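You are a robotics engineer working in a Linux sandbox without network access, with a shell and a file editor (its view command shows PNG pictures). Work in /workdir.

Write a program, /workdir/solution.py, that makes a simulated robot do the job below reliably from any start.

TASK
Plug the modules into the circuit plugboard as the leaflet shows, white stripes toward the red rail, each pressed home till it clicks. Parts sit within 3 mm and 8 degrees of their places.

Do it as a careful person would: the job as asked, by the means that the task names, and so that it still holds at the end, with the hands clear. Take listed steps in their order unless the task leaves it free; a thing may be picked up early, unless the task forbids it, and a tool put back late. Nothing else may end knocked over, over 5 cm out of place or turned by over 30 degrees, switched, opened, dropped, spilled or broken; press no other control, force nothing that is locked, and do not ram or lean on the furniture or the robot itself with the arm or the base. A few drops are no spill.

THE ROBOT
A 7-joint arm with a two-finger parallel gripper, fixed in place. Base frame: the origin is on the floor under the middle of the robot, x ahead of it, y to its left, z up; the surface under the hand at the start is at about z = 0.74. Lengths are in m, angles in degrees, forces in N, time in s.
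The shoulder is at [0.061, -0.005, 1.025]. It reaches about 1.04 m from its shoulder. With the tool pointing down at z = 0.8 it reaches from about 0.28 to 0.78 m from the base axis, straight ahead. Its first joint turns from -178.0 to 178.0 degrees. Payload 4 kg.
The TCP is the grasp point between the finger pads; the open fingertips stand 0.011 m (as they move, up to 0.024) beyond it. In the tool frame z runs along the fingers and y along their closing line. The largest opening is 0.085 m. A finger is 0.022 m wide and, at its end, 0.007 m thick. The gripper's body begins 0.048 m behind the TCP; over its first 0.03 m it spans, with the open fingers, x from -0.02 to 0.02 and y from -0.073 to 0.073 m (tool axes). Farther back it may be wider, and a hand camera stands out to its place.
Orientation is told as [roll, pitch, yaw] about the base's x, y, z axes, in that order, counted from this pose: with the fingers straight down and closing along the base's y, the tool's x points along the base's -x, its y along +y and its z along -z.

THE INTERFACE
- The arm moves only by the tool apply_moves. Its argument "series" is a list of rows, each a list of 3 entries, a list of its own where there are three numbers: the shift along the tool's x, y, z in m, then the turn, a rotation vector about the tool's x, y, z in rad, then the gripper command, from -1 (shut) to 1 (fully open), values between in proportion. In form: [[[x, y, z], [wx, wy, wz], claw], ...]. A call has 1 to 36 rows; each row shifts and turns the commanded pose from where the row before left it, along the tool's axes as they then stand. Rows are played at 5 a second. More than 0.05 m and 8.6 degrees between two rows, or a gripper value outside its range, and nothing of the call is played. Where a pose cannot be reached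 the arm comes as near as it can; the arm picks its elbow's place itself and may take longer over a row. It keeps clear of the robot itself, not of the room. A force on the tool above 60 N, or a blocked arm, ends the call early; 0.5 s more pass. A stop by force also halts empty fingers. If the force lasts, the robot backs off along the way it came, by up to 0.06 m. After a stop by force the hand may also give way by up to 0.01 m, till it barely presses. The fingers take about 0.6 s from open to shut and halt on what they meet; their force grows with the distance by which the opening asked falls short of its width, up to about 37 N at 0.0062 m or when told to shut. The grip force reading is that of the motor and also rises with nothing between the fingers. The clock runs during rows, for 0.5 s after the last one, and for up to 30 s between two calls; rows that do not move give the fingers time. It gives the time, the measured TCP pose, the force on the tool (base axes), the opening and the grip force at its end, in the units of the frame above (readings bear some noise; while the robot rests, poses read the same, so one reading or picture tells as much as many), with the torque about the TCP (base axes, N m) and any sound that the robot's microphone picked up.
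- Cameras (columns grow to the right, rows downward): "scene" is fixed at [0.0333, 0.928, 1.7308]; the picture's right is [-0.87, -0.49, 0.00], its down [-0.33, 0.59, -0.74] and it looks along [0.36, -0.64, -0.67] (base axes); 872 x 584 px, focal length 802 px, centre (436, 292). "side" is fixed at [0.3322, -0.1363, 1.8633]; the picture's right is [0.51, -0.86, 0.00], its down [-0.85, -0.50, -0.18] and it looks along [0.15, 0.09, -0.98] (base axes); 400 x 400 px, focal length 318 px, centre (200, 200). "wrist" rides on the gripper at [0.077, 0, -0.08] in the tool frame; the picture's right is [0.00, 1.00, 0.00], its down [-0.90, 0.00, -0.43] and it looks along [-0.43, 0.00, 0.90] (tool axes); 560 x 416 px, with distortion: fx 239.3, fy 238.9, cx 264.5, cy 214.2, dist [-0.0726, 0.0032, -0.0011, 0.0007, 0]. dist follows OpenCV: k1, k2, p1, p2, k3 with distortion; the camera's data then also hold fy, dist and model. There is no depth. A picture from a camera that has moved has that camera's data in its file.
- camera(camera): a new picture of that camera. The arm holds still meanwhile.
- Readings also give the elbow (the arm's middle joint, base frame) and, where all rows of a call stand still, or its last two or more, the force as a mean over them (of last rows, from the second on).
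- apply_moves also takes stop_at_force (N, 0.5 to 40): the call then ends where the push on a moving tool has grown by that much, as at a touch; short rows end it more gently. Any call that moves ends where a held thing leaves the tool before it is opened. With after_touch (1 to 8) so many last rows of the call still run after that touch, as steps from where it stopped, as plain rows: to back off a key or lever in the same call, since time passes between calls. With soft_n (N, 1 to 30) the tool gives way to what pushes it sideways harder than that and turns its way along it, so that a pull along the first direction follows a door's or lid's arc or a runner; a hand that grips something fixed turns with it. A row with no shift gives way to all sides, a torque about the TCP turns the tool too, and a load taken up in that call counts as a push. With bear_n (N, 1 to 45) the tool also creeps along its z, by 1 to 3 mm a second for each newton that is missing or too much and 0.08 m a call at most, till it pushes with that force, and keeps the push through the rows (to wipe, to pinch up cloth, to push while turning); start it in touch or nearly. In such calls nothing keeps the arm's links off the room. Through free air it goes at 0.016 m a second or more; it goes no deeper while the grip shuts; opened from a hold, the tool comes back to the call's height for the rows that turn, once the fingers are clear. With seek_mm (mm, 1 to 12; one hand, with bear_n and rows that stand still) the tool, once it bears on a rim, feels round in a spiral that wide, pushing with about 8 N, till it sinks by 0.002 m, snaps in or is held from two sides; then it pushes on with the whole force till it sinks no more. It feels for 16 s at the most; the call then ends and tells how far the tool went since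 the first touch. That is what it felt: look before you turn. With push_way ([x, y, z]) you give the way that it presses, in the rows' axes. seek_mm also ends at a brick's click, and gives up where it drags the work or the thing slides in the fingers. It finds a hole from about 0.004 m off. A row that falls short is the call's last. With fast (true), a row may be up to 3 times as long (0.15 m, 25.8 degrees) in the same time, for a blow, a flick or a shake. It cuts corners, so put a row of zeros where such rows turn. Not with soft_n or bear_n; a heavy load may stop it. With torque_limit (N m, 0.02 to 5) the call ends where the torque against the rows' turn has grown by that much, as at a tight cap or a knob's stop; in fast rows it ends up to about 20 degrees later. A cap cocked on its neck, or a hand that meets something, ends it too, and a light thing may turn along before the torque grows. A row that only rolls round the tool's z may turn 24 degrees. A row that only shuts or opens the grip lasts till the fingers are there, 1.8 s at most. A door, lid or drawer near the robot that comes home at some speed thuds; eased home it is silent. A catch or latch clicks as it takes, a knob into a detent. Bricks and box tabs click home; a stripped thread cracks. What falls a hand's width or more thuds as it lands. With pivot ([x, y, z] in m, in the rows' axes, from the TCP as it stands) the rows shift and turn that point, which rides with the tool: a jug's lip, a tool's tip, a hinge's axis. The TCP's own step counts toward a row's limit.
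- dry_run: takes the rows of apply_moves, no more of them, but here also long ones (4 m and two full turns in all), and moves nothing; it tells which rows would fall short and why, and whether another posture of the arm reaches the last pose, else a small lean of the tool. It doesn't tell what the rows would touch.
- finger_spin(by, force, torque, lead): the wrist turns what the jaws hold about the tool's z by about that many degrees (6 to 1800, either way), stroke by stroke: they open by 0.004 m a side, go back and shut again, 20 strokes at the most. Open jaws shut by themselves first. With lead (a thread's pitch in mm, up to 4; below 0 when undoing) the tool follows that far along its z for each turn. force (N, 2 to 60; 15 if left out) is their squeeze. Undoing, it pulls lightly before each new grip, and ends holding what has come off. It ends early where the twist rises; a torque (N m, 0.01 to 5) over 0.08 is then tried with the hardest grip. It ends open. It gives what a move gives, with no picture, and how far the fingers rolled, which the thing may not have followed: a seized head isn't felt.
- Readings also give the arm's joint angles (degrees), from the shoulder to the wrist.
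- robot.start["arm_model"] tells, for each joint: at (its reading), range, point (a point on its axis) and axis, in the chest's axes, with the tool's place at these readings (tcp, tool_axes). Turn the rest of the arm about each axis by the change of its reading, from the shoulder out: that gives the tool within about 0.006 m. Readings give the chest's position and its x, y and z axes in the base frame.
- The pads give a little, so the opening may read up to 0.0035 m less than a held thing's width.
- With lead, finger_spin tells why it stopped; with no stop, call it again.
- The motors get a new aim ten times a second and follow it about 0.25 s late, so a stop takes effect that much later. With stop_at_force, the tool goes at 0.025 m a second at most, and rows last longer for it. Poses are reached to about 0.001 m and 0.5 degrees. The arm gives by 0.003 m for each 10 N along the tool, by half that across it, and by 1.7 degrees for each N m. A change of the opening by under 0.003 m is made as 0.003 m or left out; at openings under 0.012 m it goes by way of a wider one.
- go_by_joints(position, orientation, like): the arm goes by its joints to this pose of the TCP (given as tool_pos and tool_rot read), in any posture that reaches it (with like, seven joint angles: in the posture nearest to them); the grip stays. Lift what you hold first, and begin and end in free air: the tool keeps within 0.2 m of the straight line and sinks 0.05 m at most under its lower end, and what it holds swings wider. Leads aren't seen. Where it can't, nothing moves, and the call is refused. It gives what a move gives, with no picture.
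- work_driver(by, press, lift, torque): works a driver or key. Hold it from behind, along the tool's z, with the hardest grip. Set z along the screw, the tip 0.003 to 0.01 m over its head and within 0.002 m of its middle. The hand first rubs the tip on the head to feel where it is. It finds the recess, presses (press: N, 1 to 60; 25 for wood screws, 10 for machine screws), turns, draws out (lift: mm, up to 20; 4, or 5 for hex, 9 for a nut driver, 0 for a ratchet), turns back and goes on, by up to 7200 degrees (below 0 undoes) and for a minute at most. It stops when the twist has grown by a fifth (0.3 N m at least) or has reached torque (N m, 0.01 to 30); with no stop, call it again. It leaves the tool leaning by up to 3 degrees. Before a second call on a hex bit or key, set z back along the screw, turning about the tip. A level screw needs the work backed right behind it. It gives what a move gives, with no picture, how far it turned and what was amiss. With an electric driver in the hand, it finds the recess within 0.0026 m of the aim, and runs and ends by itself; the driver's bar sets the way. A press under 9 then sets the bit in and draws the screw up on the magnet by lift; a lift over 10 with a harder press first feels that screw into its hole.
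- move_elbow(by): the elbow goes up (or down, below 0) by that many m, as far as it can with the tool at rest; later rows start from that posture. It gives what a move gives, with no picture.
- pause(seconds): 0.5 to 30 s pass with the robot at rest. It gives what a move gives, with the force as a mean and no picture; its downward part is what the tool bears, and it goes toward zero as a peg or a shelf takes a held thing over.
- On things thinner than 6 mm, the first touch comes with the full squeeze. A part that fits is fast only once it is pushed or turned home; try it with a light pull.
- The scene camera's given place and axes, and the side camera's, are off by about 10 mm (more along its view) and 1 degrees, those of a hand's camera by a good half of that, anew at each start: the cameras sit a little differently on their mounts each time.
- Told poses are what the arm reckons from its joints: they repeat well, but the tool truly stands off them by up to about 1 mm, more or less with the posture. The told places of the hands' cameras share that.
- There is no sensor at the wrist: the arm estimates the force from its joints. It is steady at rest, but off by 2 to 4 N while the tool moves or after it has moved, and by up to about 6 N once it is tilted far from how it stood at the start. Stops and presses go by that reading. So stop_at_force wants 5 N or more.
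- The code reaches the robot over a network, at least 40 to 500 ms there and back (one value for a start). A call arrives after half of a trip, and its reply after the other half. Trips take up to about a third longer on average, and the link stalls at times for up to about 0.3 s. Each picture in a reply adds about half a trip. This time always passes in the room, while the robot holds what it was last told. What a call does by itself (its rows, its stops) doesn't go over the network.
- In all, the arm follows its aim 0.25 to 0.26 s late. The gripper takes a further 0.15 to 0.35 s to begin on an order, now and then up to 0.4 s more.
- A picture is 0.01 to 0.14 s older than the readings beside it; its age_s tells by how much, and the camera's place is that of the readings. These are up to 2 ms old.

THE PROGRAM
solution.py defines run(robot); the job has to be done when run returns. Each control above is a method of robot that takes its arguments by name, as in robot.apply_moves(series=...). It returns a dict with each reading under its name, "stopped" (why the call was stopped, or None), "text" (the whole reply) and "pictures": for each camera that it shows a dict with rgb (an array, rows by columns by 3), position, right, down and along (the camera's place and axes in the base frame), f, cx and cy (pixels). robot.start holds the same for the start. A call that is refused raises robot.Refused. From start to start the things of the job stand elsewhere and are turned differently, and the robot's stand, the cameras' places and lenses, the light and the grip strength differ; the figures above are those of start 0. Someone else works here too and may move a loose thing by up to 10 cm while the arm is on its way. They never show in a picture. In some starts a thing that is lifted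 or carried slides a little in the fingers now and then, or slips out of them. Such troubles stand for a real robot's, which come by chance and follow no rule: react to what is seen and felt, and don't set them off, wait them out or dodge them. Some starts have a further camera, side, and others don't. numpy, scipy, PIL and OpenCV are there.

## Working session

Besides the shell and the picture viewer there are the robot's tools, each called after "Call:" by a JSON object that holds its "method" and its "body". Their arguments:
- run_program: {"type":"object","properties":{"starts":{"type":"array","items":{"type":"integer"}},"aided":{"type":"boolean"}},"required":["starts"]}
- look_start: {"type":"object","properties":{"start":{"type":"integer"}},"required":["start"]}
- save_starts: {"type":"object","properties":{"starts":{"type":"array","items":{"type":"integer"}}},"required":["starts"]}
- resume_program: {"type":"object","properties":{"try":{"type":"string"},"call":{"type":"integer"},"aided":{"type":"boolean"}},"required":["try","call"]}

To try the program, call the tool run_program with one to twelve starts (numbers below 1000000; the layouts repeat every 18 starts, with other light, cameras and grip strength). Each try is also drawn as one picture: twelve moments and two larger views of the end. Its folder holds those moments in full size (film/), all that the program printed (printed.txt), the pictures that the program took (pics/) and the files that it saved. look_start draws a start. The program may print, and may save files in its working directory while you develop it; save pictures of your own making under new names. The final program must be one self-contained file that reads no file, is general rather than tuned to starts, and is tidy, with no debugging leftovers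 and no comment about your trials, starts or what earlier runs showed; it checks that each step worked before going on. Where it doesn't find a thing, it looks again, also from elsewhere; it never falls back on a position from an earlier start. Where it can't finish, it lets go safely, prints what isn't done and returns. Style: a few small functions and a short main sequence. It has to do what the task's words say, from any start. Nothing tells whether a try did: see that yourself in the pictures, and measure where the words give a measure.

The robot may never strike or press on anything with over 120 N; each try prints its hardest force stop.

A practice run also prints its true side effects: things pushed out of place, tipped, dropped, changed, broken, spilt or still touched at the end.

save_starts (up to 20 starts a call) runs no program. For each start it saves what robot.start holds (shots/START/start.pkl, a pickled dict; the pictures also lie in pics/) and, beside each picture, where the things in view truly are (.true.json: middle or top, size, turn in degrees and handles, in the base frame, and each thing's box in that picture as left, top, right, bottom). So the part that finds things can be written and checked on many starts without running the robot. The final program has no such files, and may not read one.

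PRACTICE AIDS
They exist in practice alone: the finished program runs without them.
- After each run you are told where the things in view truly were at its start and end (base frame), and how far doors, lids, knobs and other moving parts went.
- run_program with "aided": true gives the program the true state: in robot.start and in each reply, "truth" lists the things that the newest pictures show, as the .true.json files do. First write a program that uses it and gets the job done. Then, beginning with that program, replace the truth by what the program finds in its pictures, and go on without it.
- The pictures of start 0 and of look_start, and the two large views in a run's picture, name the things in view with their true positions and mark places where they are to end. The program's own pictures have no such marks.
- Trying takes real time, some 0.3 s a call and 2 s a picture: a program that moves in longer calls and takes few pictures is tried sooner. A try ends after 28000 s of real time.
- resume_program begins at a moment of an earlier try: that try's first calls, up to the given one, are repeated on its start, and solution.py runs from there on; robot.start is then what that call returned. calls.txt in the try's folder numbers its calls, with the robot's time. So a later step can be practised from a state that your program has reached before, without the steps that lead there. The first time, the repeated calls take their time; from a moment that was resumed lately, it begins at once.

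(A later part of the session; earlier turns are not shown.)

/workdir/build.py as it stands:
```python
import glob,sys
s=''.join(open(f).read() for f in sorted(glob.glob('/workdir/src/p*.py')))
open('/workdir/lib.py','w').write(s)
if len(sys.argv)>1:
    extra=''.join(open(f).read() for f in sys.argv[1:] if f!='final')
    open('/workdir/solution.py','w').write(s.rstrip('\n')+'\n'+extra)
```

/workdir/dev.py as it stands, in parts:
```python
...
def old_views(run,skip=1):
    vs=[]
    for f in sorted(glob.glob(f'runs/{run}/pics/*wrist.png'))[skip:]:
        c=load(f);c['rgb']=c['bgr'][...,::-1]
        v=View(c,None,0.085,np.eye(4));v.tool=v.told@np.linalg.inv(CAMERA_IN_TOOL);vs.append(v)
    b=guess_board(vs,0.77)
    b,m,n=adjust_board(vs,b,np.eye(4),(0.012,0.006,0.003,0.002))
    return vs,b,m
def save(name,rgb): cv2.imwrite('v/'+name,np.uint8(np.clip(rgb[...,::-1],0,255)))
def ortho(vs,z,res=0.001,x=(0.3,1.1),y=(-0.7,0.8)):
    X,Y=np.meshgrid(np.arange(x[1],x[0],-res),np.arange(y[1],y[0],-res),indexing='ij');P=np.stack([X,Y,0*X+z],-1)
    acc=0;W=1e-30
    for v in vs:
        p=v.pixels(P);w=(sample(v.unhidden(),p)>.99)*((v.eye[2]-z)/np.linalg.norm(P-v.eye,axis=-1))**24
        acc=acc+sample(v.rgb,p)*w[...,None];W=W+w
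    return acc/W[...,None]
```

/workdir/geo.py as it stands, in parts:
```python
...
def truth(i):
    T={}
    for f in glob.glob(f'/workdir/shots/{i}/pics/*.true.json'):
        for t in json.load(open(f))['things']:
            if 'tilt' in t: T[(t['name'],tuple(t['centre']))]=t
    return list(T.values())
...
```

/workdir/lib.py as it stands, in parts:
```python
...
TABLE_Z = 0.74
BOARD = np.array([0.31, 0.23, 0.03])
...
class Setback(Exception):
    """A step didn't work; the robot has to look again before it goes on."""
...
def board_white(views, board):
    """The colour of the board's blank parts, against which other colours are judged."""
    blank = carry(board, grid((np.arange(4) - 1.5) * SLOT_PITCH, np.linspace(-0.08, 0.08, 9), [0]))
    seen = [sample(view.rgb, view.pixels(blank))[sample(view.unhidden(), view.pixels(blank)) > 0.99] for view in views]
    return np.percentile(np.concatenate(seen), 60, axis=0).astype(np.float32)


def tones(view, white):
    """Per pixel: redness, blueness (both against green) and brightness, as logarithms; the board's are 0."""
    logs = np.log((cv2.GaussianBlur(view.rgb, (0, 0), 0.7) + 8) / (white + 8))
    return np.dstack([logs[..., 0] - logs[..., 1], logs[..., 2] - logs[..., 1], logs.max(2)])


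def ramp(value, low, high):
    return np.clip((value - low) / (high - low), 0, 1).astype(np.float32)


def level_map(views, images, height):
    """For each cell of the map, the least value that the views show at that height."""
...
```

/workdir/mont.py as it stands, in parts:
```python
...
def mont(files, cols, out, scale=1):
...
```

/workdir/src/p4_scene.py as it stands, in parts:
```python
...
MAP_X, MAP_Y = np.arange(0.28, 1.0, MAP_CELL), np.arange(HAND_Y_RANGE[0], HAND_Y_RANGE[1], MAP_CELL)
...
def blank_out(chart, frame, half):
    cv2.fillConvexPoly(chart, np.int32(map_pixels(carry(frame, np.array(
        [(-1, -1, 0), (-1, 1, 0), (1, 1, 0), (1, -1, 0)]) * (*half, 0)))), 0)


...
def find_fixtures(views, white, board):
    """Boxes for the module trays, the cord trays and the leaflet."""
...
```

```bash
cd /workdir && cat src/p3_cam.py && cat src/p4_scene.py && cat collect2.py && cat dev.py && cat geo.py
```

```text
# ---------------------------------------------------------------- pictures

CAMERA_IN_TOOL = pose(np.array([[0, -0.9025, -0.4308], [1, 0, 0], [0, -0.4308, 0.9025]]), (0.077, 0, -0.08))


class View:
    """A picture of the wrist camera. The mount corrects the camera's told place."""

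    def __init__(self, picture, tool, opening, mount):
        self.rgb = np.asarray(picture["rgb"])[..., :3].astype(np.float32)
        axes = np.column_stack([picture["right"], picture["down"], picture["along"]])
        self.told = pose(Rotation.from_matrix(axes).as_matrix(), picture["position"])
        self.tool, self.opening, self.frame = tool, opening, self.told @ mount
        self.focal = np.array([picture["f"], picture.get("fy", picture["f"])])
        self.centre = np.array([picture["cx"], picture["cy"]]) - 0.5
        self.distortion = np.array(picture.get("dist", np.zeros(5)), float)

    @property
    def eye(self):
        return self.frame[:3, 3]

    def pixels(self, points):
        """Where points of the base frame appear; those far off the axis land outside the picture."""
        local = (points - self.eye) @ self.frame[:3, :3]
        depth = np.maximum(local[..., 2], 1e-3)
        x, y = np.clip(local[..., 0] / depth, -1.7, 1.7), np.clip(local[..., 1] / depth, -1.3, 1.3)
        k1, k2, p1, p2, k3 = self.distortion
        r2 = x * x + y * y
        gain = 1 + r2 * (k1 + r2 * (k2 + r2 * k3)) + 2 * (p1 * y + p2 * x)
        return np.stack([x * gain + p2 * r2, y * gain + p1 * r2], -1) * self.focal + self.centre

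    def rays(self, pixels):
        matrix = np.array([[self.focal[0], 0, self.centre[0]], [0, self.focal[1], self.centre[1]], [0, 0, 1]])
        flat = cv2.undistortPoints(np.float64(pixels).reshape(-1, 1, 2), matrix, self.distortion)[:, 0]
        return np.column_stack([flat, np.ones(len(flat))]) @ self.frame[:3, :3].T

    def on_level(self, pixels, height):
        """The points at a height that the pixels show."""
        rays = self.rays(pixels)
        return self.eye + rays * (height - self.eye[2]) / np.minimum(rays[:, 2:], -1e-3)

    def unhidden(self, margin=3):
        """1 where the hand doesn't cover the picture, else 0."""
        mask = np.ones(self.rgb.shape[:2], np.uint8)
        hand = (finger_boxes(self.opening) + Boxes(HAND_BODY.frames[:1], HAND_BODY.halves[:1])).at(self.tool)
        for frame, half in zip(hand.frames, hand.halves):
            outline = cv2.convexHull(np.int32(self.pixels(carry(frame, grid(*[(-1, 0, 1)] * 3) * half)).round()))
            cv2.fillConvexPoly(mask, outline, 0)
        return cv2.erode(mask, np.ones((2 * margin + 1,) * 2, np.uint8)).astype(np.float32)


def sample(image, pixels):
    """The image's values at the pixels, interpolated; 0 outside."""
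    flat = np.asarray(pixels, np.float32).reshape(-1, 2)
    padded = np.concatenate([flat, np.zeros((-len(flat) % 512 + 512, 2), np.float32)]).reshape(-1, 512, 2)
    values = cv2.remap(image, padded, None, cv2.INTER_LINEAR)
    return values.reshape((-1,) + image.shape[2:])[:len(flat)].reshape(pixels.shape[:-1] + image.shape[2:])


# ---------------------------------------------------------------- the board

def slot_in_board(column, row):
    """The pose of a plugged-in module. The board's frame lies on its top, y towards the red rail."""
    return pose(position=((column - 2) * SLOT_PITCH, (1 - row) * SLOT_PITCH, BODY[2]))


SOCKETS = np.array([slot_in_board(column, row)[:3, 3] + (0, side * PIN_PITCH / 2, -BODY[2])
                    for _, column, row in CIRCUIT for side in (1, -1)])


def dark_dots(view):
    """The pixels of small dark spots on a light, colourless ground."""
    grey = np.log(view.rgb.mean(2) + 5)
    depth = cv2.GaussianBlur(grey, (0, 0), 3.5) - cv2.GaussianBlur(grey, (0, 0), 1.4)
    ground = cv2.medianBlur(np.uint8(view.rgb), 15).astype(np.float32)
    plain = (ground.min(2) > 0.62 * ground.max(2)) & (ground.mean(2) > 80)
    peaks = (depth == ndimage.maximum_filter(depth, 7)) & (depth > 0.1) & plain & (view.unhidden() > 0)
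    y, x = np.array(np.nonzero(peaks[3:-3, 3:-3])) + 3

    def vertex(before, after):
        return (before - after) / (2 * (before + after - 2 * depth[y, x]) - 1e-9)

    return np.column_stack([x + vertex(depth[y, x - 1], depth[y, x + 1]), y + vertex(depth[y - 1, x], depth[y + 1, x])])


def rail_contrast(view, boards):
    """How red the red rail and how blue the blue rail look, if the board lay at these poses."""
    rails = grid(np.linspace(-0.12, 0.12, 13), (0.096, -0.096), [0])
    colours = np.log(sample(view.rgb, view.pixels(carry(boards, rails))) + 10)
    return ((colours[..., 0] - colours[..., 2]) * np.sign(rails[:, 1])).mean(-1)


def guess_board(views, height):
    """The board's pose, to a few mm, from the view in which most sockets line up; or None."""
    best, most = None, 9
    for view in views:
        spots = view.on_level(dark_dots(view), height)
        spots = spots[np.linalg.norm(spots - view.eye, axis=1) < 0.45]
        tree = cKDTree(spots)
        pairs = tree.query_pairs(SLOT_PITCH * 1.08, output_type="ndarray")
        pairs = np.concatenate([pairs, pairs[:, ::-1]])
        pairs = pairs[np.linalg.norm(spots[pairs[:, 0]] - spots[pairs[:, 1]], axis=1) > SLOT_PITCH * 0.92]
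        if not len(pairs):
            continue
        way = spots[pairs[:, 1]] - spots[pairs[:, 0]]
        frames = pose(turn(np.outer(np.arctan2(way[:, 1], way[:, 0]), UP)), spots[pairs[:, 0]])
        boards = (frames[:, None] @ pose(position=-SOCKETS)).reshape(-1, 4, 4)
        misses = tree.query(carry(boards, SOCKETS), distance_upper_bound=0.006)[0]
        scores = np.maximum(1 - (misses / 0.006) ** 2, 0).sum(1)
        top = np.argsort(-scores)[:200]
        scores = scores[top] + 6 * rail_contrast(view, boards[top])
        if scores.max() > most:
            best, most = boards[top[scores.argmax()]], scores.max()
    return best


def matched_sockets(view, board, tolerance):
    """The sockets that have a dark dot near their expected place, and those dots."""
    dots, sockets = dark_dots(view), carry(board, SOCKETS)
    if not len(dots):
        return SOCKETS[:0], dots
    miss, nearest = cKDTree(view.on_level(dots, board[2, 3])).query(sockets)
    good = (miss < tolerance) & (np.linalg.norm(sockets - view.eye, axis=1) < 0.38)
    return SOCKETS[good], dots[nearest[good]]


def adjust_board(views, board, mount=None, tolerances=(0.006, 0.003, 0.002)):
    """Fits the board's pose to the sockets in the views, and the camera's mount too if one is given.

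    Returns the board, the mount and the number of sockets that fit.
    """
    def apply(change):
        if mount is None:
            return board @ flat_pose(*change[:2], 0, change[2]), None
        fitted = mount @ pose(turn(change[7:]), change[4:7])
        for view in views:
            view.frame = view.told @ fitted
        return board @ flat_pose(*change[:2], change[3], change[2]), fitted

    def errors(change):
        moved, _ = apply(change)
        misses = [(view.pixels(carry(moved, sockets)) - dots).ravel() for view, (sockets, dots) in zip(views, matches)]
        return np.concatenate(misses + [change * 20, [(moved[2, 3] - TABLE_Z - BOARD[2]) * 500]])

    change = np.zeros(3 if mount is None else 10)
    for tolerance in tolerances:
        moved, _ = apply(change)
        matches = [matched_sockets(view, moved, tolerance) for view in views]
        change = least_squares(errors, change, loss="soft_l1", f_scale=0.4, x_scale=0.01).x
    return *apply(change), sum(len(dots) for _, dots in matches)


# ---------------------------------------------------------------- the other things on the table

MAP_CELL = 0.002
MAP_X, MAP_Y = np.arange(0.28, 1.0, MAP_CELL), np.arange(HAND_Y_RANGE[0], HAND_Y_RANGE[1], MAP_CELL)
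RIM = 0.011

ROOM_BOXES = Boxes.spanning((0.2, 1.3, -0.7, 1.0, TABLE_Z - 0.1, TABLE_Z),
                            (0.0, 1.3, HAND_Y_RANGE[0] - 0.3, HAND_Y_RANGE[0], 0.6, 1.3))
BOARD_BOXES = Boxes(pose(position=[(0, 0, -BOARD[2] / 2)]), BOARD[None] / 2)
TRAY_BOXES = Boxes.spanning(
    (-0.155, 0.155, -0.13, 0.13, 0, 0.005), (-0.125, 0.125, -0.095, 0.095, 0, 0.021),
    (-0.155, -0.150, -0.13, 0.13, 0, RIM), (0.150, 0.155, -0.13, 0.13, 0, RIM),
    (-0.155, 0.155, -0.13, -0.125, 0, RIM), (-0.155, 0.155, 0.125, 0.13, 0, RIM))
CORD_TRAY_BOXES = Boxes.spanning((0, 0.2, -0.155, 0.155, 0, RIM), (0.015, 0.2, -0.14, 0.14, 0, 0.018))
LEAFLET_BOXES = (Boxes.spanning((-0.002, 0.004, -0.212, 0.212, 0, 0.305)).at(pose(turn([0, np.radians(30), 0])))
                 + Boxes.spanning((0, 0.16, -0.212, 0.212, 0, 0.005)))


def board_white(views, board):
    """The colour of the board's blank parts, against which other colours are judged."""
    blank = carry(board, grid((np.arange(4) - 1.5) * SLOT_PITCH, np.linspace(-0.08, 0.08, 9), [0]))
    seen = [sample(view.rgb, view.pixels(blank))[sample(view.unhidden(), view.pixels(blank)) > 0.99] for view in views]
    return np.percentile(np.concatenate(seen), 60, axis=0).astype(np.float32)


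def tones(view, white):
    """Per pixel: redness, blueness (both against green) and brightness, as logarithms; the board's are 0."""
    logs = np.log((cv2.GaussianBlur(view.rgb, (0, 0), 0.7) + 8) / (white + 8))
    return np.dstack([logs[..., 0] - logs[..., 1], logs[..., 2] - logs[..., 1], logs.max(2)])


def ramp(value, low, high):
    return np.clip((value - low) / (high - low), 0, 1).astype(np.float32)


def level_map(views, images, height):
    """For each cell of the map, the least value that the views show at that height."""
    cells = np.stack([*np.meshgrid(MAP_X, MAP_Y), np.full((len(MAP_Y), len(MAP_X)), height)], -1)
    least = np.full(cells.shape[:2], np.inf, np.float32)
    for view, image in zip(views, images):
        pixels = view.pixels(cells)
        steep = unit(view.eye - cells)[..., 2] > 0.68
        least = np.where(steep & (sample(view.unhidden(), pixels) > 0.99), np.minimum(least, sample(image, pixels)), least)
    return np.where(np.isfinite(least), least, 0).astype(np.float32)


def map_pixels(points):
    return (points[..., :2] - (MAP_X[0], MAP_Y[0])) / MAP_CELL


def blank_out(chart, frame, half):
    cv2.fillConvexPoly(chart, np.int32(map_pixels(carry(frame, np.array(
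        [(-1, -1, 0), (-1, 1, 0), (1, 1, 0), (1, -1, 0)]) * (*half, 0)))), 0)


def climb(score, frames, shift, tilt, rounds, tries=24):
    """Improves each frame's score by random steps in its own axes that shrink round by round."""
    random, scores = np.random.default_rng(0), score(frames)
    for size in np.geomspace(1, 0.15, rounds):
        steps = random.normal(size=(2, len(frames), tries, 3)) * size
        steps *= random.random(steps.shape) < 0.6
        trials = frames[:, None] @ pose(turn(steps[0] * tilt), steps[1] * shift)
        values = score(trials.reshape(-1, 4, 4)).reshape(len(frames), tries)
        best = trials[np.arange(len(frames)), values.argmax(1)]
        frames = np.where((values.max(1) > scores)[:, None, None], best, frames)
        scores = np.maximum(scores, values.max(1))
    return frames, scores


def find_outline(chart, corners, yaws):
    """Where on the table an outline (inside to the left of its run) best bounds a bright area, and how well."""
    corners = np.column_stack([corners, np.zeros(len(corners))])
    points = np.concatenate([np.linspace(a, b, 10)[1:-1] for a, b in zip(corners, corners[1:])])
    inward = np.repeat(np.cross(UP, unit(np.diff(corners, axis=0))), 8, 0)

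    def contrast(blur):
        soft = cv2.GaussianBlur(chart, (0, 0), blur / MAP_CELL)
        return lambda frames: (sample(soft, map_pixels(carry(frames, points + inward * blur * 1.5)))
                               - sample(soft, map_pixels(carry(frames, points - inward * blur * 1.5)))).mean(-1)

    coarse, places = contrast(0.008), grid(MAP_X[::6], MAP_Y[::6], [TABLE_Z])
    starts = [places[coarse(pose(turn(UP * yaw), places)).argmax()] for yaw in yaws]
    frames = pose(turn(np.outer(yaws, UP)), starts)
    frames, _ = climb(coarse, frames, (0.006, 0.006, 0), (0, 0, 0.04), 6)
    frames, scores = climb(contrast(0.002), frames, (0.003, 0.003, 0), (0, 0, 0.015), 10)
    return frames[scores.argmax()], scores.max()


def find_fixtures(views, white, board):
    """Boxes for the module trays, the cord trays and the leaflet."""
    shades = [tones(view, white) for view in views]
    wood = level_map(views, [ramp(shade[..., 0] - shade[..., 1], 0.2, 0.4) for shade in shades], TABLE_Z + RIM)
    paper = level_map(views, [ramp(shade[..., 2], -0.5, -0.2) * ramp(shade[..., 0] - shade[..., 1], 0.3, 0.15)
                              for shade in shades], TABLE_Z + 0.004)
    blank_out(paper, board, BOARD[:2] / 2)
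    facing = np.radians(np.arange(-20, 21, 5))
    leaflet, fit = find_outline(paper, [(0.05, 0.21), (0, 0.21), (0, -0.21), (0.05, -0.21)], facing)
    if fit < 0.3:
        raise Setback("the leaflet isn't found")
    boxes = LEAFLET_BOXES.at(shifted(leaflet, -0.002 * leaflet[:3, 0]))
    for _ in range(2):
        outline = np.array([(1, 1), (-1, 1), (-1, -1), (1, -1), (1, 1)]) * TRAY_BOXES.halves[0, :2]
        tray, fit = find_outline(wood, outline, np.radians(np.arange(-90, 90, 6)))
        if fit > 0.4:
            boxes += TRAY_BOXES.at(tray)
            blank_out(wood, tray, TRAY_BOXES.halves[0, :2] + 0.004)
    wood[:, MAP_X < leaflet[0, 3] - 0.1] = 0
    for _ in range(2):
        tray, fit = find_outline(wood, [(0.1, 0.155), (0, 0.155), (0, -0.155), (0.1, -0.155)], facing)
        if fit > 0.3:
            boxes += CORD_TRAY_BOXES.at(tray)
            blank_out(wood, tray, (0.25, 0.165))
    return boxes


# ---------------------------------------------------------------- where to look from

def viewpoints(arm, target, obstacles):
    """Reachable, clear tool poses from which the camera sees a point from close by, with their drawbacks."""
    options = grid(range(0, 360, 30), (0, 20, 40), range(0, 360, 45), (14, 30), (0.15, 0.19, 0.24))
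    yaw, pitch, bearing, slant, distance = options.T
    bearing, slant = np.radians(bearing), np.radians(slant)
    way = np.column_stack([np.sin(slant) * np.cos(bearing), np.sin(slant) * np.sin(bearing), np.cos(slant)])
    tools = pitched_pose((0, 0, 0), yaw, pitch)
    cameras = tools @ CAMERA_IN_TOOL
    tools[:, :3, 3] = target + way * distance[:, None] - cameras[:, :3, 3]
    x, y, z = np.einsum("nij,ni->jn", cameras[:, :3, :3], -way)
    framed = (y > -0.55 * z) & (((abs(x) < 0.7 * z) & (y < 0.02 * z)) | ((abs(x) < 0.16 * z) & (y < 0.45 * z)))
    keep = np.nonzero(framed & arm.reaches(tools) & (tools[:, 2, 3] > TABLE_Z + 0.085))[0]
    keep = keep[clearance(tools[keep], hand_boxes(FULL_OPENING), obstacles) > 0.02]
    eyes = target + way[keep] * distance[keep, None]
    around = target + grid((-0.012, 0.012), (-0.012, 0.012), [0.006])
    hidden = np.array([obstacles.pierced(eye, around).mean() for eye in eyes])
    return tools[keep], way[keep], 8 * distance[keep] + 2 * hidden


def next_viewpoints(arm, target, obstacles, earlier):
    """The best few tool poses for a further look at a point, given the views of it so far."""
    tools, ways, cost = viewpoints(arm, target, obstacles)
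    distance, angle = apart(tools, arm.aim)
    cost = cost + distance + angle / 250
    if earlier:
        likeness = (ways @ unit(np.array([view.eye for view in earlier]) - target).T).max(1)
        cost -= np.minimum(np.degrees(np.arccos(np.clip(likeness, -1, 1))), 48) / 30
    return tools[np.argsort(cost)[:40:4]]


def run(robot):
    import pickle
    arm=Arm(robot);raw=[];obs=ROOM_BOXES+Boxes.spanning((0.1,1.2,-1,1,0.6,0.81),(0.8,1.2,-1,1,0.6,1.02));mount=np.eye(4);TR={}
    def look(Ts,tag):
        for T in Ts:
            try: arm.travel(T,obs);break
            except Setback as e: print(e,tag)
        else: return
        arm.rest()
        r=arm.call('camera',camera='wrist');p=r['pictures']['wrist']
        for t in r['truth']: TR[t['name'],tuple(np.round(t['centre'],2))]=t
        raw.append((tag,p,arm.tool,arm.opening,r['truth']));return View(p,arm.tool,arm.opening,mount)
    vs=[]
    for t in robot.start['truth']: TR[t['name'],tuple(np.round(t['centre'],2))]=t
    for y in (-0.38,-0.19,0,0.19,0.38,0.56): vs.append(look([pitched_pose([0.52 if y<0.5 else 0.40,y,0.96],180,0)],'survey'))
    for y in (0.58,0.38,0.19,0,-0.19,-0.38): vs.append(look([pitched_pose([0.66 if y<0.5 else 0.58,y,0.93],180,25)],'survey'))
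    vs=[v for v in vs if v]
    b=guess_board(vs,0.77)
    x,y=min(b[0,3],0.62),b[1,3]
    cs=[look([T],'cal') for T in (pitched_pose([x,y-0.06,0.91],90,30),pitched_pose([x-0.05,y+0.08,0.92],100,-12),pitched_pose([x,y+0.06,0.91],270,30))]
    b,mount,n=adjust_board(vs+[c for c in cs if c],b,mount,(0.012,0.006,0.003,0.002))
    white=board_white(vs,b)
    obs=ROOM_BOXES+BOARD_BOXES.at(b)+find_fixtures(vs,white,b)
    mods=[t for t in TR.values() if t['name'].endswith('module')]
    for t in sorted(mods,key=lambda t:t['centre'][1]):
        if t['tilt']==0 and abs(t['yaw']+90)<2 and t['name'][0] not in 'fly': continue
        c=np.array(t['centre']);seen=[]
        for k in range(3):
            v=look(next_viewpoints(arm,c,obs,seen),(t['name'],tuple(t['centre'])))
            if v: seen.append(v)
    pickle.dump(raw,open('views.pkl','wb'))
from lib import *
from geo import load,truth
import glob,time,pickle,os
from mont import mont
np.set_printoptions(suppress=True,precision=4,linewidth=200)
def old_views(run,skip=1):
    vs=[]
    for f in sorted(glob.glob(f'runs/{run}/pics/*wrist.png'))[skip:]:
        c=load(f);c['rgb']=c['bgr'][...,::-1]
        v=View(c,None,0.085,np.eye(4));v.tool=v.told@np.linalg.inv(CAMERA_IN_TOOL);vs.append(v)
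    b=guess_board(vs,0.77)
    b,m,n=adjust_board(vs,b,np.eye(4),(0.012,0.006,0.003,0.002))
    return vs,b,m
def save(name,rgb): cv2.imwrite('v/'+name,np.uint8(np.clip(rgb[...,::-1],0,255)))
def ortho(vs,z,res=0.001,x=(0.3,1.1),y=(-0.7,0.8)):
    X,Y=np.meshgrid(np.arange(x[1],x[0],-res),np.arange(y[1],y[0],-res),indexing='ij');P=np.stack([X,Y,0*X+z],-1)
    acc=0;W=1e-30
    for v in vs:
        p=v.pixels(P);w=(sample(v.unhidden(),p)>.99)*((v.eye[2]-z)/np.linalg.norm(P-v.eye,axis=-1))**24
        acc=acc+sample(v.rgb,p)*w[...,None];W=W+w
    return acc/W[...,None]
import numpy as np, cv2, json, glob, pickle
def proj(c,P):
    P=np.atleast_2d(P)-np.array(c['position'])
    x=P@np.array(c['right']);y=P@np.array(c['down']);z=P@np.array(c['along'])
    x=x/z;y=y/z
    if 'dist' in c:
        k1,k2,p1,p2,k3=c['dist'];r2=x*x+y*y
        g=1+k1*r2+k2*r2*r2+k3*r2**3
        x,y=x*g+2*p1*x*y+p2*(r2+2*x*x),y*g+p1*(r2+2*y*y)+2*p2*x*y
    return np.stack([c['f']*x+c['cx'],c.get('fy',c['f'])*y+c['cy']],1)
def truth(i):
    T={}
    for f in glob.glob(f'/workdir/shots/{i}/pics/*.true.json'):
        for t in json.load(open(f))['things']:
            if 'tilt' in t: T[(t['name'],tuple(t['centre']))]=t
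    return list(T.values())
def start(i): return pickle.load(open(f'/workdir/shots/{i}/start.pkl','rb'))
def load(f):
    c=json.load(open(f[:-4]+'.json'));c['bgr']=cv2.imread(f);return c
```

View /workdir/start0/pics/000_scene.png

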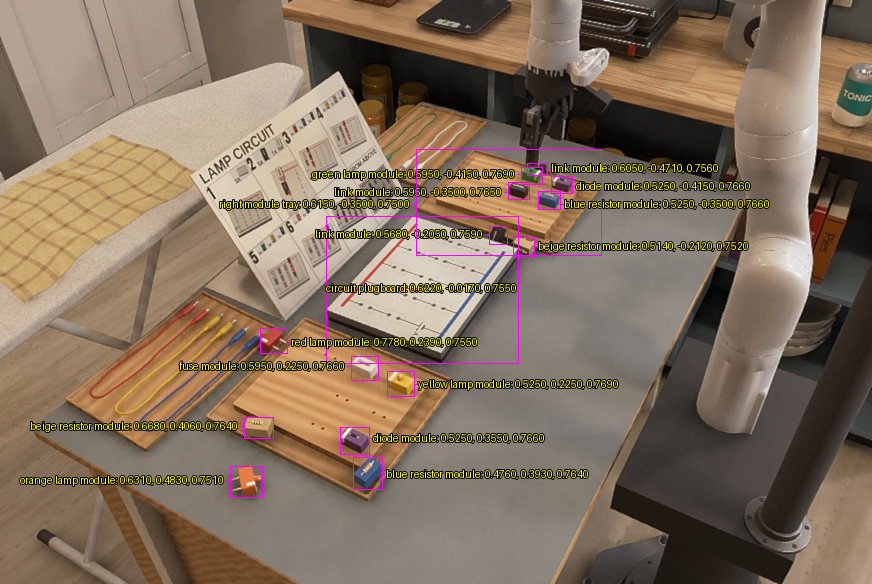

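```bash
cd /workdir && cat > t1.py <<'E'
from dev import *
for run in ('007_start5','007_start11','007_start2'):
    vs,b,m=old_views(run)
    save(f'o_{run}.png',ortho(vs,0.745,0.0015))
    print(len(vs),b[:3,3])
E
python3 t1.py; cat mont.py; ls runs; cat shots/5/pics/000_scene.true.json | head -c 2500
```

```text
15 [0.6152 0.0201 0.7701]
15 [0.609  0.1051 0.7699]
15 [0.6824 0.0229 0.7702]
import cv2, numpy as np, sys
def mont(files, cols, out, scale=1):
    ims=[cv2.imread(f) if isinstance(f,str) else f for f in files]
    ims=[cv2.resize(i,None,fx=scale,fy=scale,interpolation=cv2.INTER_CUBIC if scale>1 else cv2.INTER_AREA) for i in ims]
    h=max(i.shape[0] for i in ims); w=max(i.shape[1] for i in ims)
    rows=(len(ims)+cols-1)//cols
    M=np.zeros((rows*h,cols*w,3),np.uint8)
    for k,i in enumerate(ims):
        M[(k//cols)*h:(k//cols)*h+i.shape[0],(k%cols)*w:(k%cols)*w+i.shape[1]]=i
    cv2.imwrite(out,M)
003_start0
004_start4
005_start0
006_start0
007_start1
007_start11
007_start12
007_start14
007_start17
007_start2
007_start5
007_start7
{"time_s": 0.0, "things": [{"name": "circuit plugboard", "centre": [0.615, 0.02, 0.755], "size": [0.31, 0.23, 0.03], "yaw": -90.0, "tilt": 0, "foot_top_z": [0.74, 0.77], "box": [296, 241, 549, 417]}, {"name": "fuse module", "centre": [0.595, 0.275, 0.766], "size": [0.022, 0.038, 0.038], "yaw": -90.0, "tilt": 0, "foot_top_z": [0.747, 0.785], "box": [303, 402, 340, 436]}, {"name": "link module", "centre": [0.595, -0.3, 0.765], "size": [0.022, 0.038, 0.037], "yaw": -90.0, "tilt": 0, "foot_top_z": [0.747, 0.784], "box": [530, 211, 556, 231]}, {"name": "link module", "centre": [0.665, -0.235, 0.765], "size": [0.022, 0.038, 0.037], "yaw": -90.0, "tilt": 0, "foot_top_z": [0.747, 0.784], "box": [477, 216, 502, 236]}, {"name": "blue resistor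 module", "centre": [0.525, 0.34, 0.766], "size": [0.022, 0.038, 0.038], "yaw": -90.0, "tilt": 0, "foot_top_z": [0.747, 0.785], "box": [310, 462, 350, 501]}, {"name": "red lamp module", "centre": [0.665, 0.275, 0.769], "size": [0.022, 0.038, 0.044], "yaw": -90.0, "tilt": 0, "foot_top_z": [0.747, 0.791], "box": [261, 381, 297, 413]}, {"name": "diode module", "centre": [0.525, 0.405, 0.766], "size": [0.022, 0.038, 0.038], "yaw": -90.0, "tilt": 0, "foot_top_z": [0.747, 0.785], "box": [266, 502, 309, 545]}, {"name": "beige resistor module", "centre": [0.492, -0.191, 0.757], "size": [0.022, 0.038, 0.038], "yaw": -76.0, "tilt": 62, "foot_top_z": [0.738, 0.776], "box": [555, 266, 582, 284]}, {"name": "yellow lamp module", "centre": [0.525, 0.275, 0.769], "size": [0.022, 0.038, 0.044], "yaw": -90.0, "tilt": 0, "foot_top_z": [0.747, 0.791], "box": [349, 426, 387, 462]}, {"name": "link module", "centre": [0.581, -0.162, 0.752], "size": [0.022, 0.038, 0.037], "yaw": 98.0, "tilt": 95, "foot_top_z": [0.74, 0.765], "box": [498, 260, 523, 274]}, {"name": "beige resistor module", "centre": [0.781, 0.3, 0.758], "size": [0.022, 0.038, 0.038], "yaw": 177.0, "tilt": 159, "foot_top_z": [0.736, 0.78], "box": [184, 366, 219, 399]}, {"name": "green lamp module", "centre": [0.664, -0.453, 0.751], "size": [0.022, 0.038, 0.044], "yaw": 16.0, "tilt": 90, "foot_top_z": [0.74, 0.762], "box": [535, 179, 558, 195]}, {"name": "diode module", "centre": [0.525, -0.365, 0.766], "size": [0.022, 0.038, 0.038], "yaw": -90.0, "tilt": 0, "foot_top_z": [0.747, 0.785], "box": [583, 207, 609, 227]}, {"name": "blue resistor module", "centre": [0.525, -0.3, 0.766], "size": [0.022, 0.038, 0.038], "yaw": -90.0, "tilt": 0, "foot_top_z": [0.747, 0.785], "box": [567, 222, 594, 2
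```

```bash
cd /workdir && cat > t2.py <<'E'
from dev import *
ims=[]
for run in ('007_start5','007_start11','007_start2'):
    vs,b,m=old_views(run)
    w=board_white(vs,b)
    sh=[tones(v,w) for v in vs]
    k=np.ones((15,15),np.uint8)
    pa=[ramp(s[...,2],-0.5,-0.2)*ramp(s[...,0]-s[...,1],0.3,0.15) for s in sh]
    br=level_map(vs,[ramp(s[...,2],-1,0.3) for s in sh],TABLE_Z+.004)
    p1=level_map(vs,pa,TABLE_Z+.004)
    f=lambda a:np.uint8(np.dstack([a.T[::-1,::-1]]*3)*255)
    o=cv2.resize(cv2.imread(f'v/o_{run}.png'),None,fx=.75,fy=.75)
    ims+=[o,f(br),f(p1)]
mont(ims,3,'v/a.png',0.85)
E
python3 t2.py
```

```text
(no output)
```

View /workdir/v/a.png

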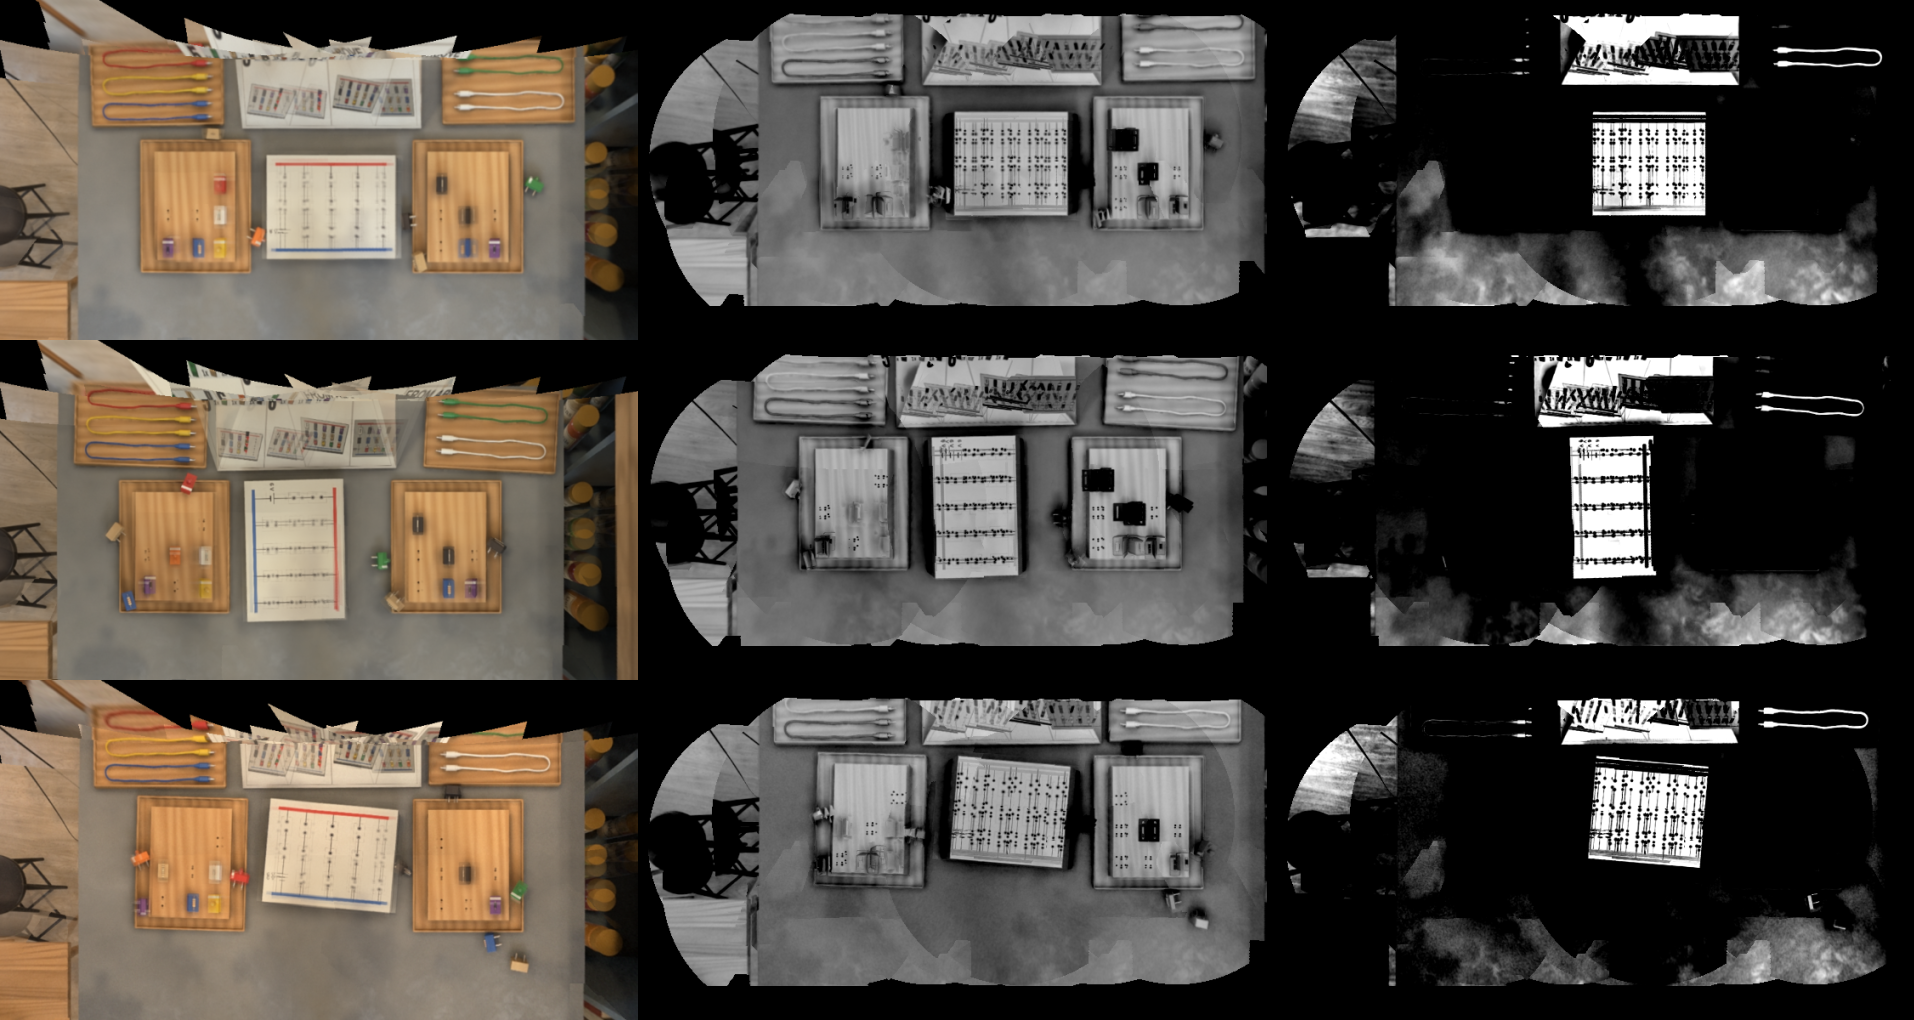

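```bash
cd /workdir && python3 - <<'E'
s=open('src/p4_scene.py').read()
s=s.replace("""    blank_out(paper, board, BOARD[:2] / 2)
""","""    blank_out(paper, board, BOARD[:2] / 2 + 0.004)
    paper = cv2.morphologyEx(paper, cv2.MORPH_CLOSE, np.ones((3, 41), np.uint8))
    paper[:, MAP_X < board[0, 3]] = 0
""")
open('src/p4_scene.py','w').write(s)
E
python3 build.py; cat > t3.py <<'E'
from dev import *
for run in ('007_start5','007_start11','007_start2'):
    vs,b,m=old_views(run)
    w=board_white(vs,b)
    t=time.time();B=find_fixtures(vs,w,b);print(time.time()-t)
    for f,h in zip(B.frames,B.halves):
        if h[0]>.07 and h[1]>.1: print('  ',f[:3,3],h,np.degrees(np.arctan2(f[1,0],f[0,0])).round(1))
    for t in truth(int(run.split('start')[1])):
        if not t['name'].endswith('module') and 'cord' not in t['name'] or 'tray' in t['name']: print(t['name'],t['centre'],t['size'],t['yaw'])
E
python3 t3.py
```

```text
1.7161760330200195
   [0.877  0.019  0.7425] [0.08   0.212  0.0025] -0.0
   [ 0.616  -0.299   0.7425] [0.155  0.13   0.0025] -0.0
   [0.6161 0.339  0.7425] [0.155  0.13   0.0025] 0.0
   [ 0.9071 -0.3933  0.7455] [0.1    0.155  0.0055] 0.9
   [ 0.9146 -0.3932  0.749 ] [0.0925 0.14   0.009 ] 0.9
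   [0.9014 0.4293 0.7455] [0.1    0.155  0.0055] 1.1
   [0.9089 0.4295 0.749 ] [0.0925 0.14   0.009 ] 1.1
circuit plugboard [0.615, 0.02, 0.755] [0.31, 0.23, 0.03] -90.0
right module tray [0.615, -0.3, 0.75] [0.26, 0.31, 0.021] -90.0
1.6358866691589355
   [0.9917 0.081  0.7425] [0.08   0.212  0.0025] -0.0
   [0.616  0.391  0.7425] [0.155  0.13   0.0025] -0.0
   [ 0.616  -0.2508  0.7425] [0.155  0.13   0.0025] -0.0
   [ 0.9129 -0.354   0.7455] [0.1    0.155  0.0055] -0.0
   [ 0.9204 -0.354   0.749 ] [0.0925 0.14   0.009 ] -0.0
   [0.9213 0.467  0.7455] [0.1    0.155  0.0055] -1.1
   [0.9288 0.4669 0.749 ] [0.0925 0.14   0.009 ] -1.1
circuit plugboard [0.609, 0.105, 0.755] [0.31, 0.23, 0.03] -179.0
1.6341547966003418
   [0.9437 0.0163 0.7425] [0.08   0.212  0.0025] -5.3
   [ 0.6652 -0.301   0.7425] [0.155  0.13   0.0025] -0.0
   [0.6694 0.3504 0.7425] [0.155  0.13   0.0025] -1.7
   [ 0.949  -0.3621  0.7455] [0.1    0.155  0.0055] -0.0
   [ 0.9565 -0.3621  0.749 ] [0.0925 0.14   0.009 ] -0.0
   [0.941  0.422  0.7455] [0.1    0.155  0.0055] -0.0
   [0.9485 0.422  0.749 ] [0.0925 0.14   0.009 ] -0.0
circuit plugboard [0.683, 0.024, 0.755] [0.31, 0.23, 0.03] -95.0
right module tray [0.665, -0.3, 0.75] [0.26, 0.31, 0.021] -90.0
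```

```bash
cd /workdir && python3 - <<'E'
s=open('src/p4_scene.py').read()
s=s.replace("""    paper = cv2.morphologyEx(paper, cv2.MORPH_CLOSE, np.ones((3, 41), np.uint8))
    paper[:, MAP_X < board[0, 3]] = 0
""","""    paper[:, MAP_X < board[0, 3]] = 0
    paper = np.maximum.accumulate(cv2.morphologyEx(paper, cv2.MORPH_OPEN, np.ones((25, 1), np.uint8)), 1)
""")
open('src/p4_scene.py','w').write(s)
E
python3 build.py; python3 t3.py | grep 0.212
```

```text
   [0.877  0.019  0.7425] [0.08   0.212  0.0025] -0.0
   [0.9073 0.0683 0.7425] [0.08   0.212  0.0025] -10.4
   [0.928  0.0194 0.7425] [0.08   0.212  0.0025] 0.4
```

```bash
cd /workdir && python3 - <<'E'
s=open('src/p4_scene.py').read()
s=s.replace("ramp(shade[..., 2], -0.5, -0.2) * ramp","ramp(shade[..., 2], -0.9, -0.1) * ramp")
s=s.replace("""    if fit < 0.3:
        raise Setback("the leaflet""","""    if fit < 0.15:
        raise Setback("the leaflet""")
open('src/p4_scene.py','w').write(s)
E
python3 build.py; python3 t3.py | grep 0.212; python3 build.py collect2.py
```

```text
   [0.8772 0.0191 0.7425] [0.08   0.212  0.0025] 0.1
   [0.8758 0.0818 0.7425] [0.08   0.212  0.0025] 1.0
   [0.9272 0.0197 0.7425] [0.08   0.212  0.0025] 0.7
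```

Call:
{"method": "run_program", "body": {"starts": [0,11], "aided": true}}

```text
start 0: the program ran to its end; ended at 165 s after 193 calls; force stops 0; side effects: none; picture: runs/008_start0/film.png
truly, at the start (base frame, m): circuit plugboard middle [0.622, -0.017, 0.755], turned -88.0 degrees; fuse module middle [0.595, 0.225, 0.766], turned -90.0 degrees; link module middle [0.595, -0.35, 0.765], turned -90.0 degrees; link module middle [0.568, -0.205, 0.759], turned 172.0 degrees; blue resistor module middle [0.476, 0.393, 0.764], turned 174.0 degrees; red lamp module middle [0.778, 0.239, 0.755], turned 0.0 degrees; diode module middle [0.525, 0.355, 0.766], turned -90.0 degrees; beige resistor module middle [0.514, -0.212, 0.752], turned 85.0 degrees; yellow lamp module middle [0.525, 0.225, 0.769], turned -90.0 degrees; link module middle [0.605, -0.471, 0.756], turned -96.0 degrees; beige resistor module middle [0.668, 0.406, 0.764], turned 112.0 degrees; green lamp module middle [0.595, -0.415, 0.769], turned 90.0 degrees; diode module middle [0.525, -0.415, 0.766], turned -90.0 degrees; blue resistor module middle [0.525, -0.35, 0.766], turned -90.0 degrees; orange lamp module middle [0.631, 0.483, 0.751], turned 48.0 degrees; right module tray middle [0.615, -0.35, 0.75], turned -90.0 degrees
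truly, at the end (base frame, m): circuit plugboard middle [0.622, -0.017, 0.755], turned -88.0 degrees; fuse module middle [0.595, 0.225, 0.766], turned -90.0 degrees; link module middle [0.595, -0.35, 0.765], turned -90.0 degrees; link module middle [0.568, -0.205, 0.759], turned 172.0 degrees; blue resistor module middle [0.476, 0.393, 0.764], turned 174.0 degrees; red lamp module middle [0.778, 0.239, 0.755], turned 0.0 degrees; diode module middle [0.525, 0.355, 0.766], turned -90.0 degrees; beige resistor module middle [0.514, -0.212, 0.752], turned 85.0 degrees; yellow lamp module middle [0.525, 0.225, 0.769], turned -90.0 degrees; link module middle [0.605, -0.471, 0.756], turned -96.0 degrees; beige resistor module middle [0.668, 0.406, 0.764], turned 112.0 degrees; green lamp module middle [0.595, -0.415, 0.769], turned 90.0 degrees; diode module middle [0.525, -0.415, 0.766], turned -90.0 degrees; blue resistor module middle [0.525, -0.35, 0.766], turned -90.0 degrees; orange lamp module middle [0.631, 0.483, 0.751], turned 48.0 degrees; left module tray middle [0.615, 0.29, 0.75], turned -90.0 degrees
truly, parts that move: black player clock key slides from 0 (shut) to 3 (open) mm: -0 at the start, -0 to -0 on the way, -0 at the end

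start 11: the program ran to its end; ended at 140 s after 180 calls; force stops 0; side effects: none; picture: runs/008_start11/film.png
truly, at the start (base frame, m): circuit plugboard middle [0.609, 0.105, 0.755], turned -179.0 degrees; fuse module middle [0.595, 0.325, 0.766], turned -90.0 degrees; link module middle [0.595, -0.25, 0.765], turned -90.0 degrees; link module middle [0.665, -0.185, 0.765], turned -90.0 degrees; blue resistor module middle [0.491, 0.499, 0.764], turned 106.0 degrees; red lamp module middle [0.755, 0.36, 0.768], turned 67.0 degrees; diode module middle [0.525, 0.455, 0.766], turned -90.0 degrees; beige resistor module middle [0.494, -0.126, 0.762], turned -91.0 degrees; yellow lamp module middle [0.525, 0.325, 0.769], turned -90.0 degrees; link module middle [0.612, -0.367, 0.76], turned -90.0 degrees; beige resistor module middle [0.645, 0.527, 0.76], turned 90.0 degrees; green lamp module middle [0.581, -0.095, 0.751], turned -63.0 degrees; diode module middle [0.525, -0.315, 0.766], turned -90.0 degrees; blue resistor module middle [0.525, -0.25, 0.766], turned -90.0 degrees; orange lamp module middle [0.595, 0.39, 0.769], turned -90.0 degrees; sandwich press switch middle [0.52, -0.659, 0.928], turned to -7.0 degrees (shut -7.0, open 7.0)
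truly, at the end (base frame, m): circuit plugboard middle [0.609, 0.105, 0.755], turned -179.0 degrees; fuse module middle [0.595, 0.325, 0.766], turned -90.0 degrees; link module middle [0.595, -0.25, 0.765], turned -90.0 degrees; link module middle [0.665, -0.185, 0.765], turned -90.0 degrees; blue resistor module middle [0.491, 0.499, 0.764], turned 106.0 degrees; red lamp module middle [0.755, 0.36, 0.768], turned 67.0 degrees; diode module middle [0.525, 0.455, 0.766], turned -90.0 degrees; beige resistor module middle [0.494, -0.126, 0.762], turned -91.0 degrees; yellow lamp module middle [0.525, 0.325, 0.769], turned -90.0 degrees; link module middle [0.612, -0.367, 0.76], turned -90.0 degrees; beige resistor module middle [0.645, 0.527, 0.76], turned 90.0 degrees; green lamp module middle [0.581, -0.095, 0.751], turned -63.0 degrees; diode module middle [0.525, -0.315, 0.766], turned -90.0 degrees; blue resistor module middle [0.525, -0.25, 0.766], turned -90.0 degrees; orange lamp module middle [0.595, 0.39, 0.769], turned -90.0 degrees; left module tray middle [0.615, 0.39, 0.75], turned -90.0 degrees
truly, parts that move: sandwich press switch turns from -7 (shut) to 7 (open) degrees: -7 at the start, -7 to -7 on the way, -7 at the end
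```

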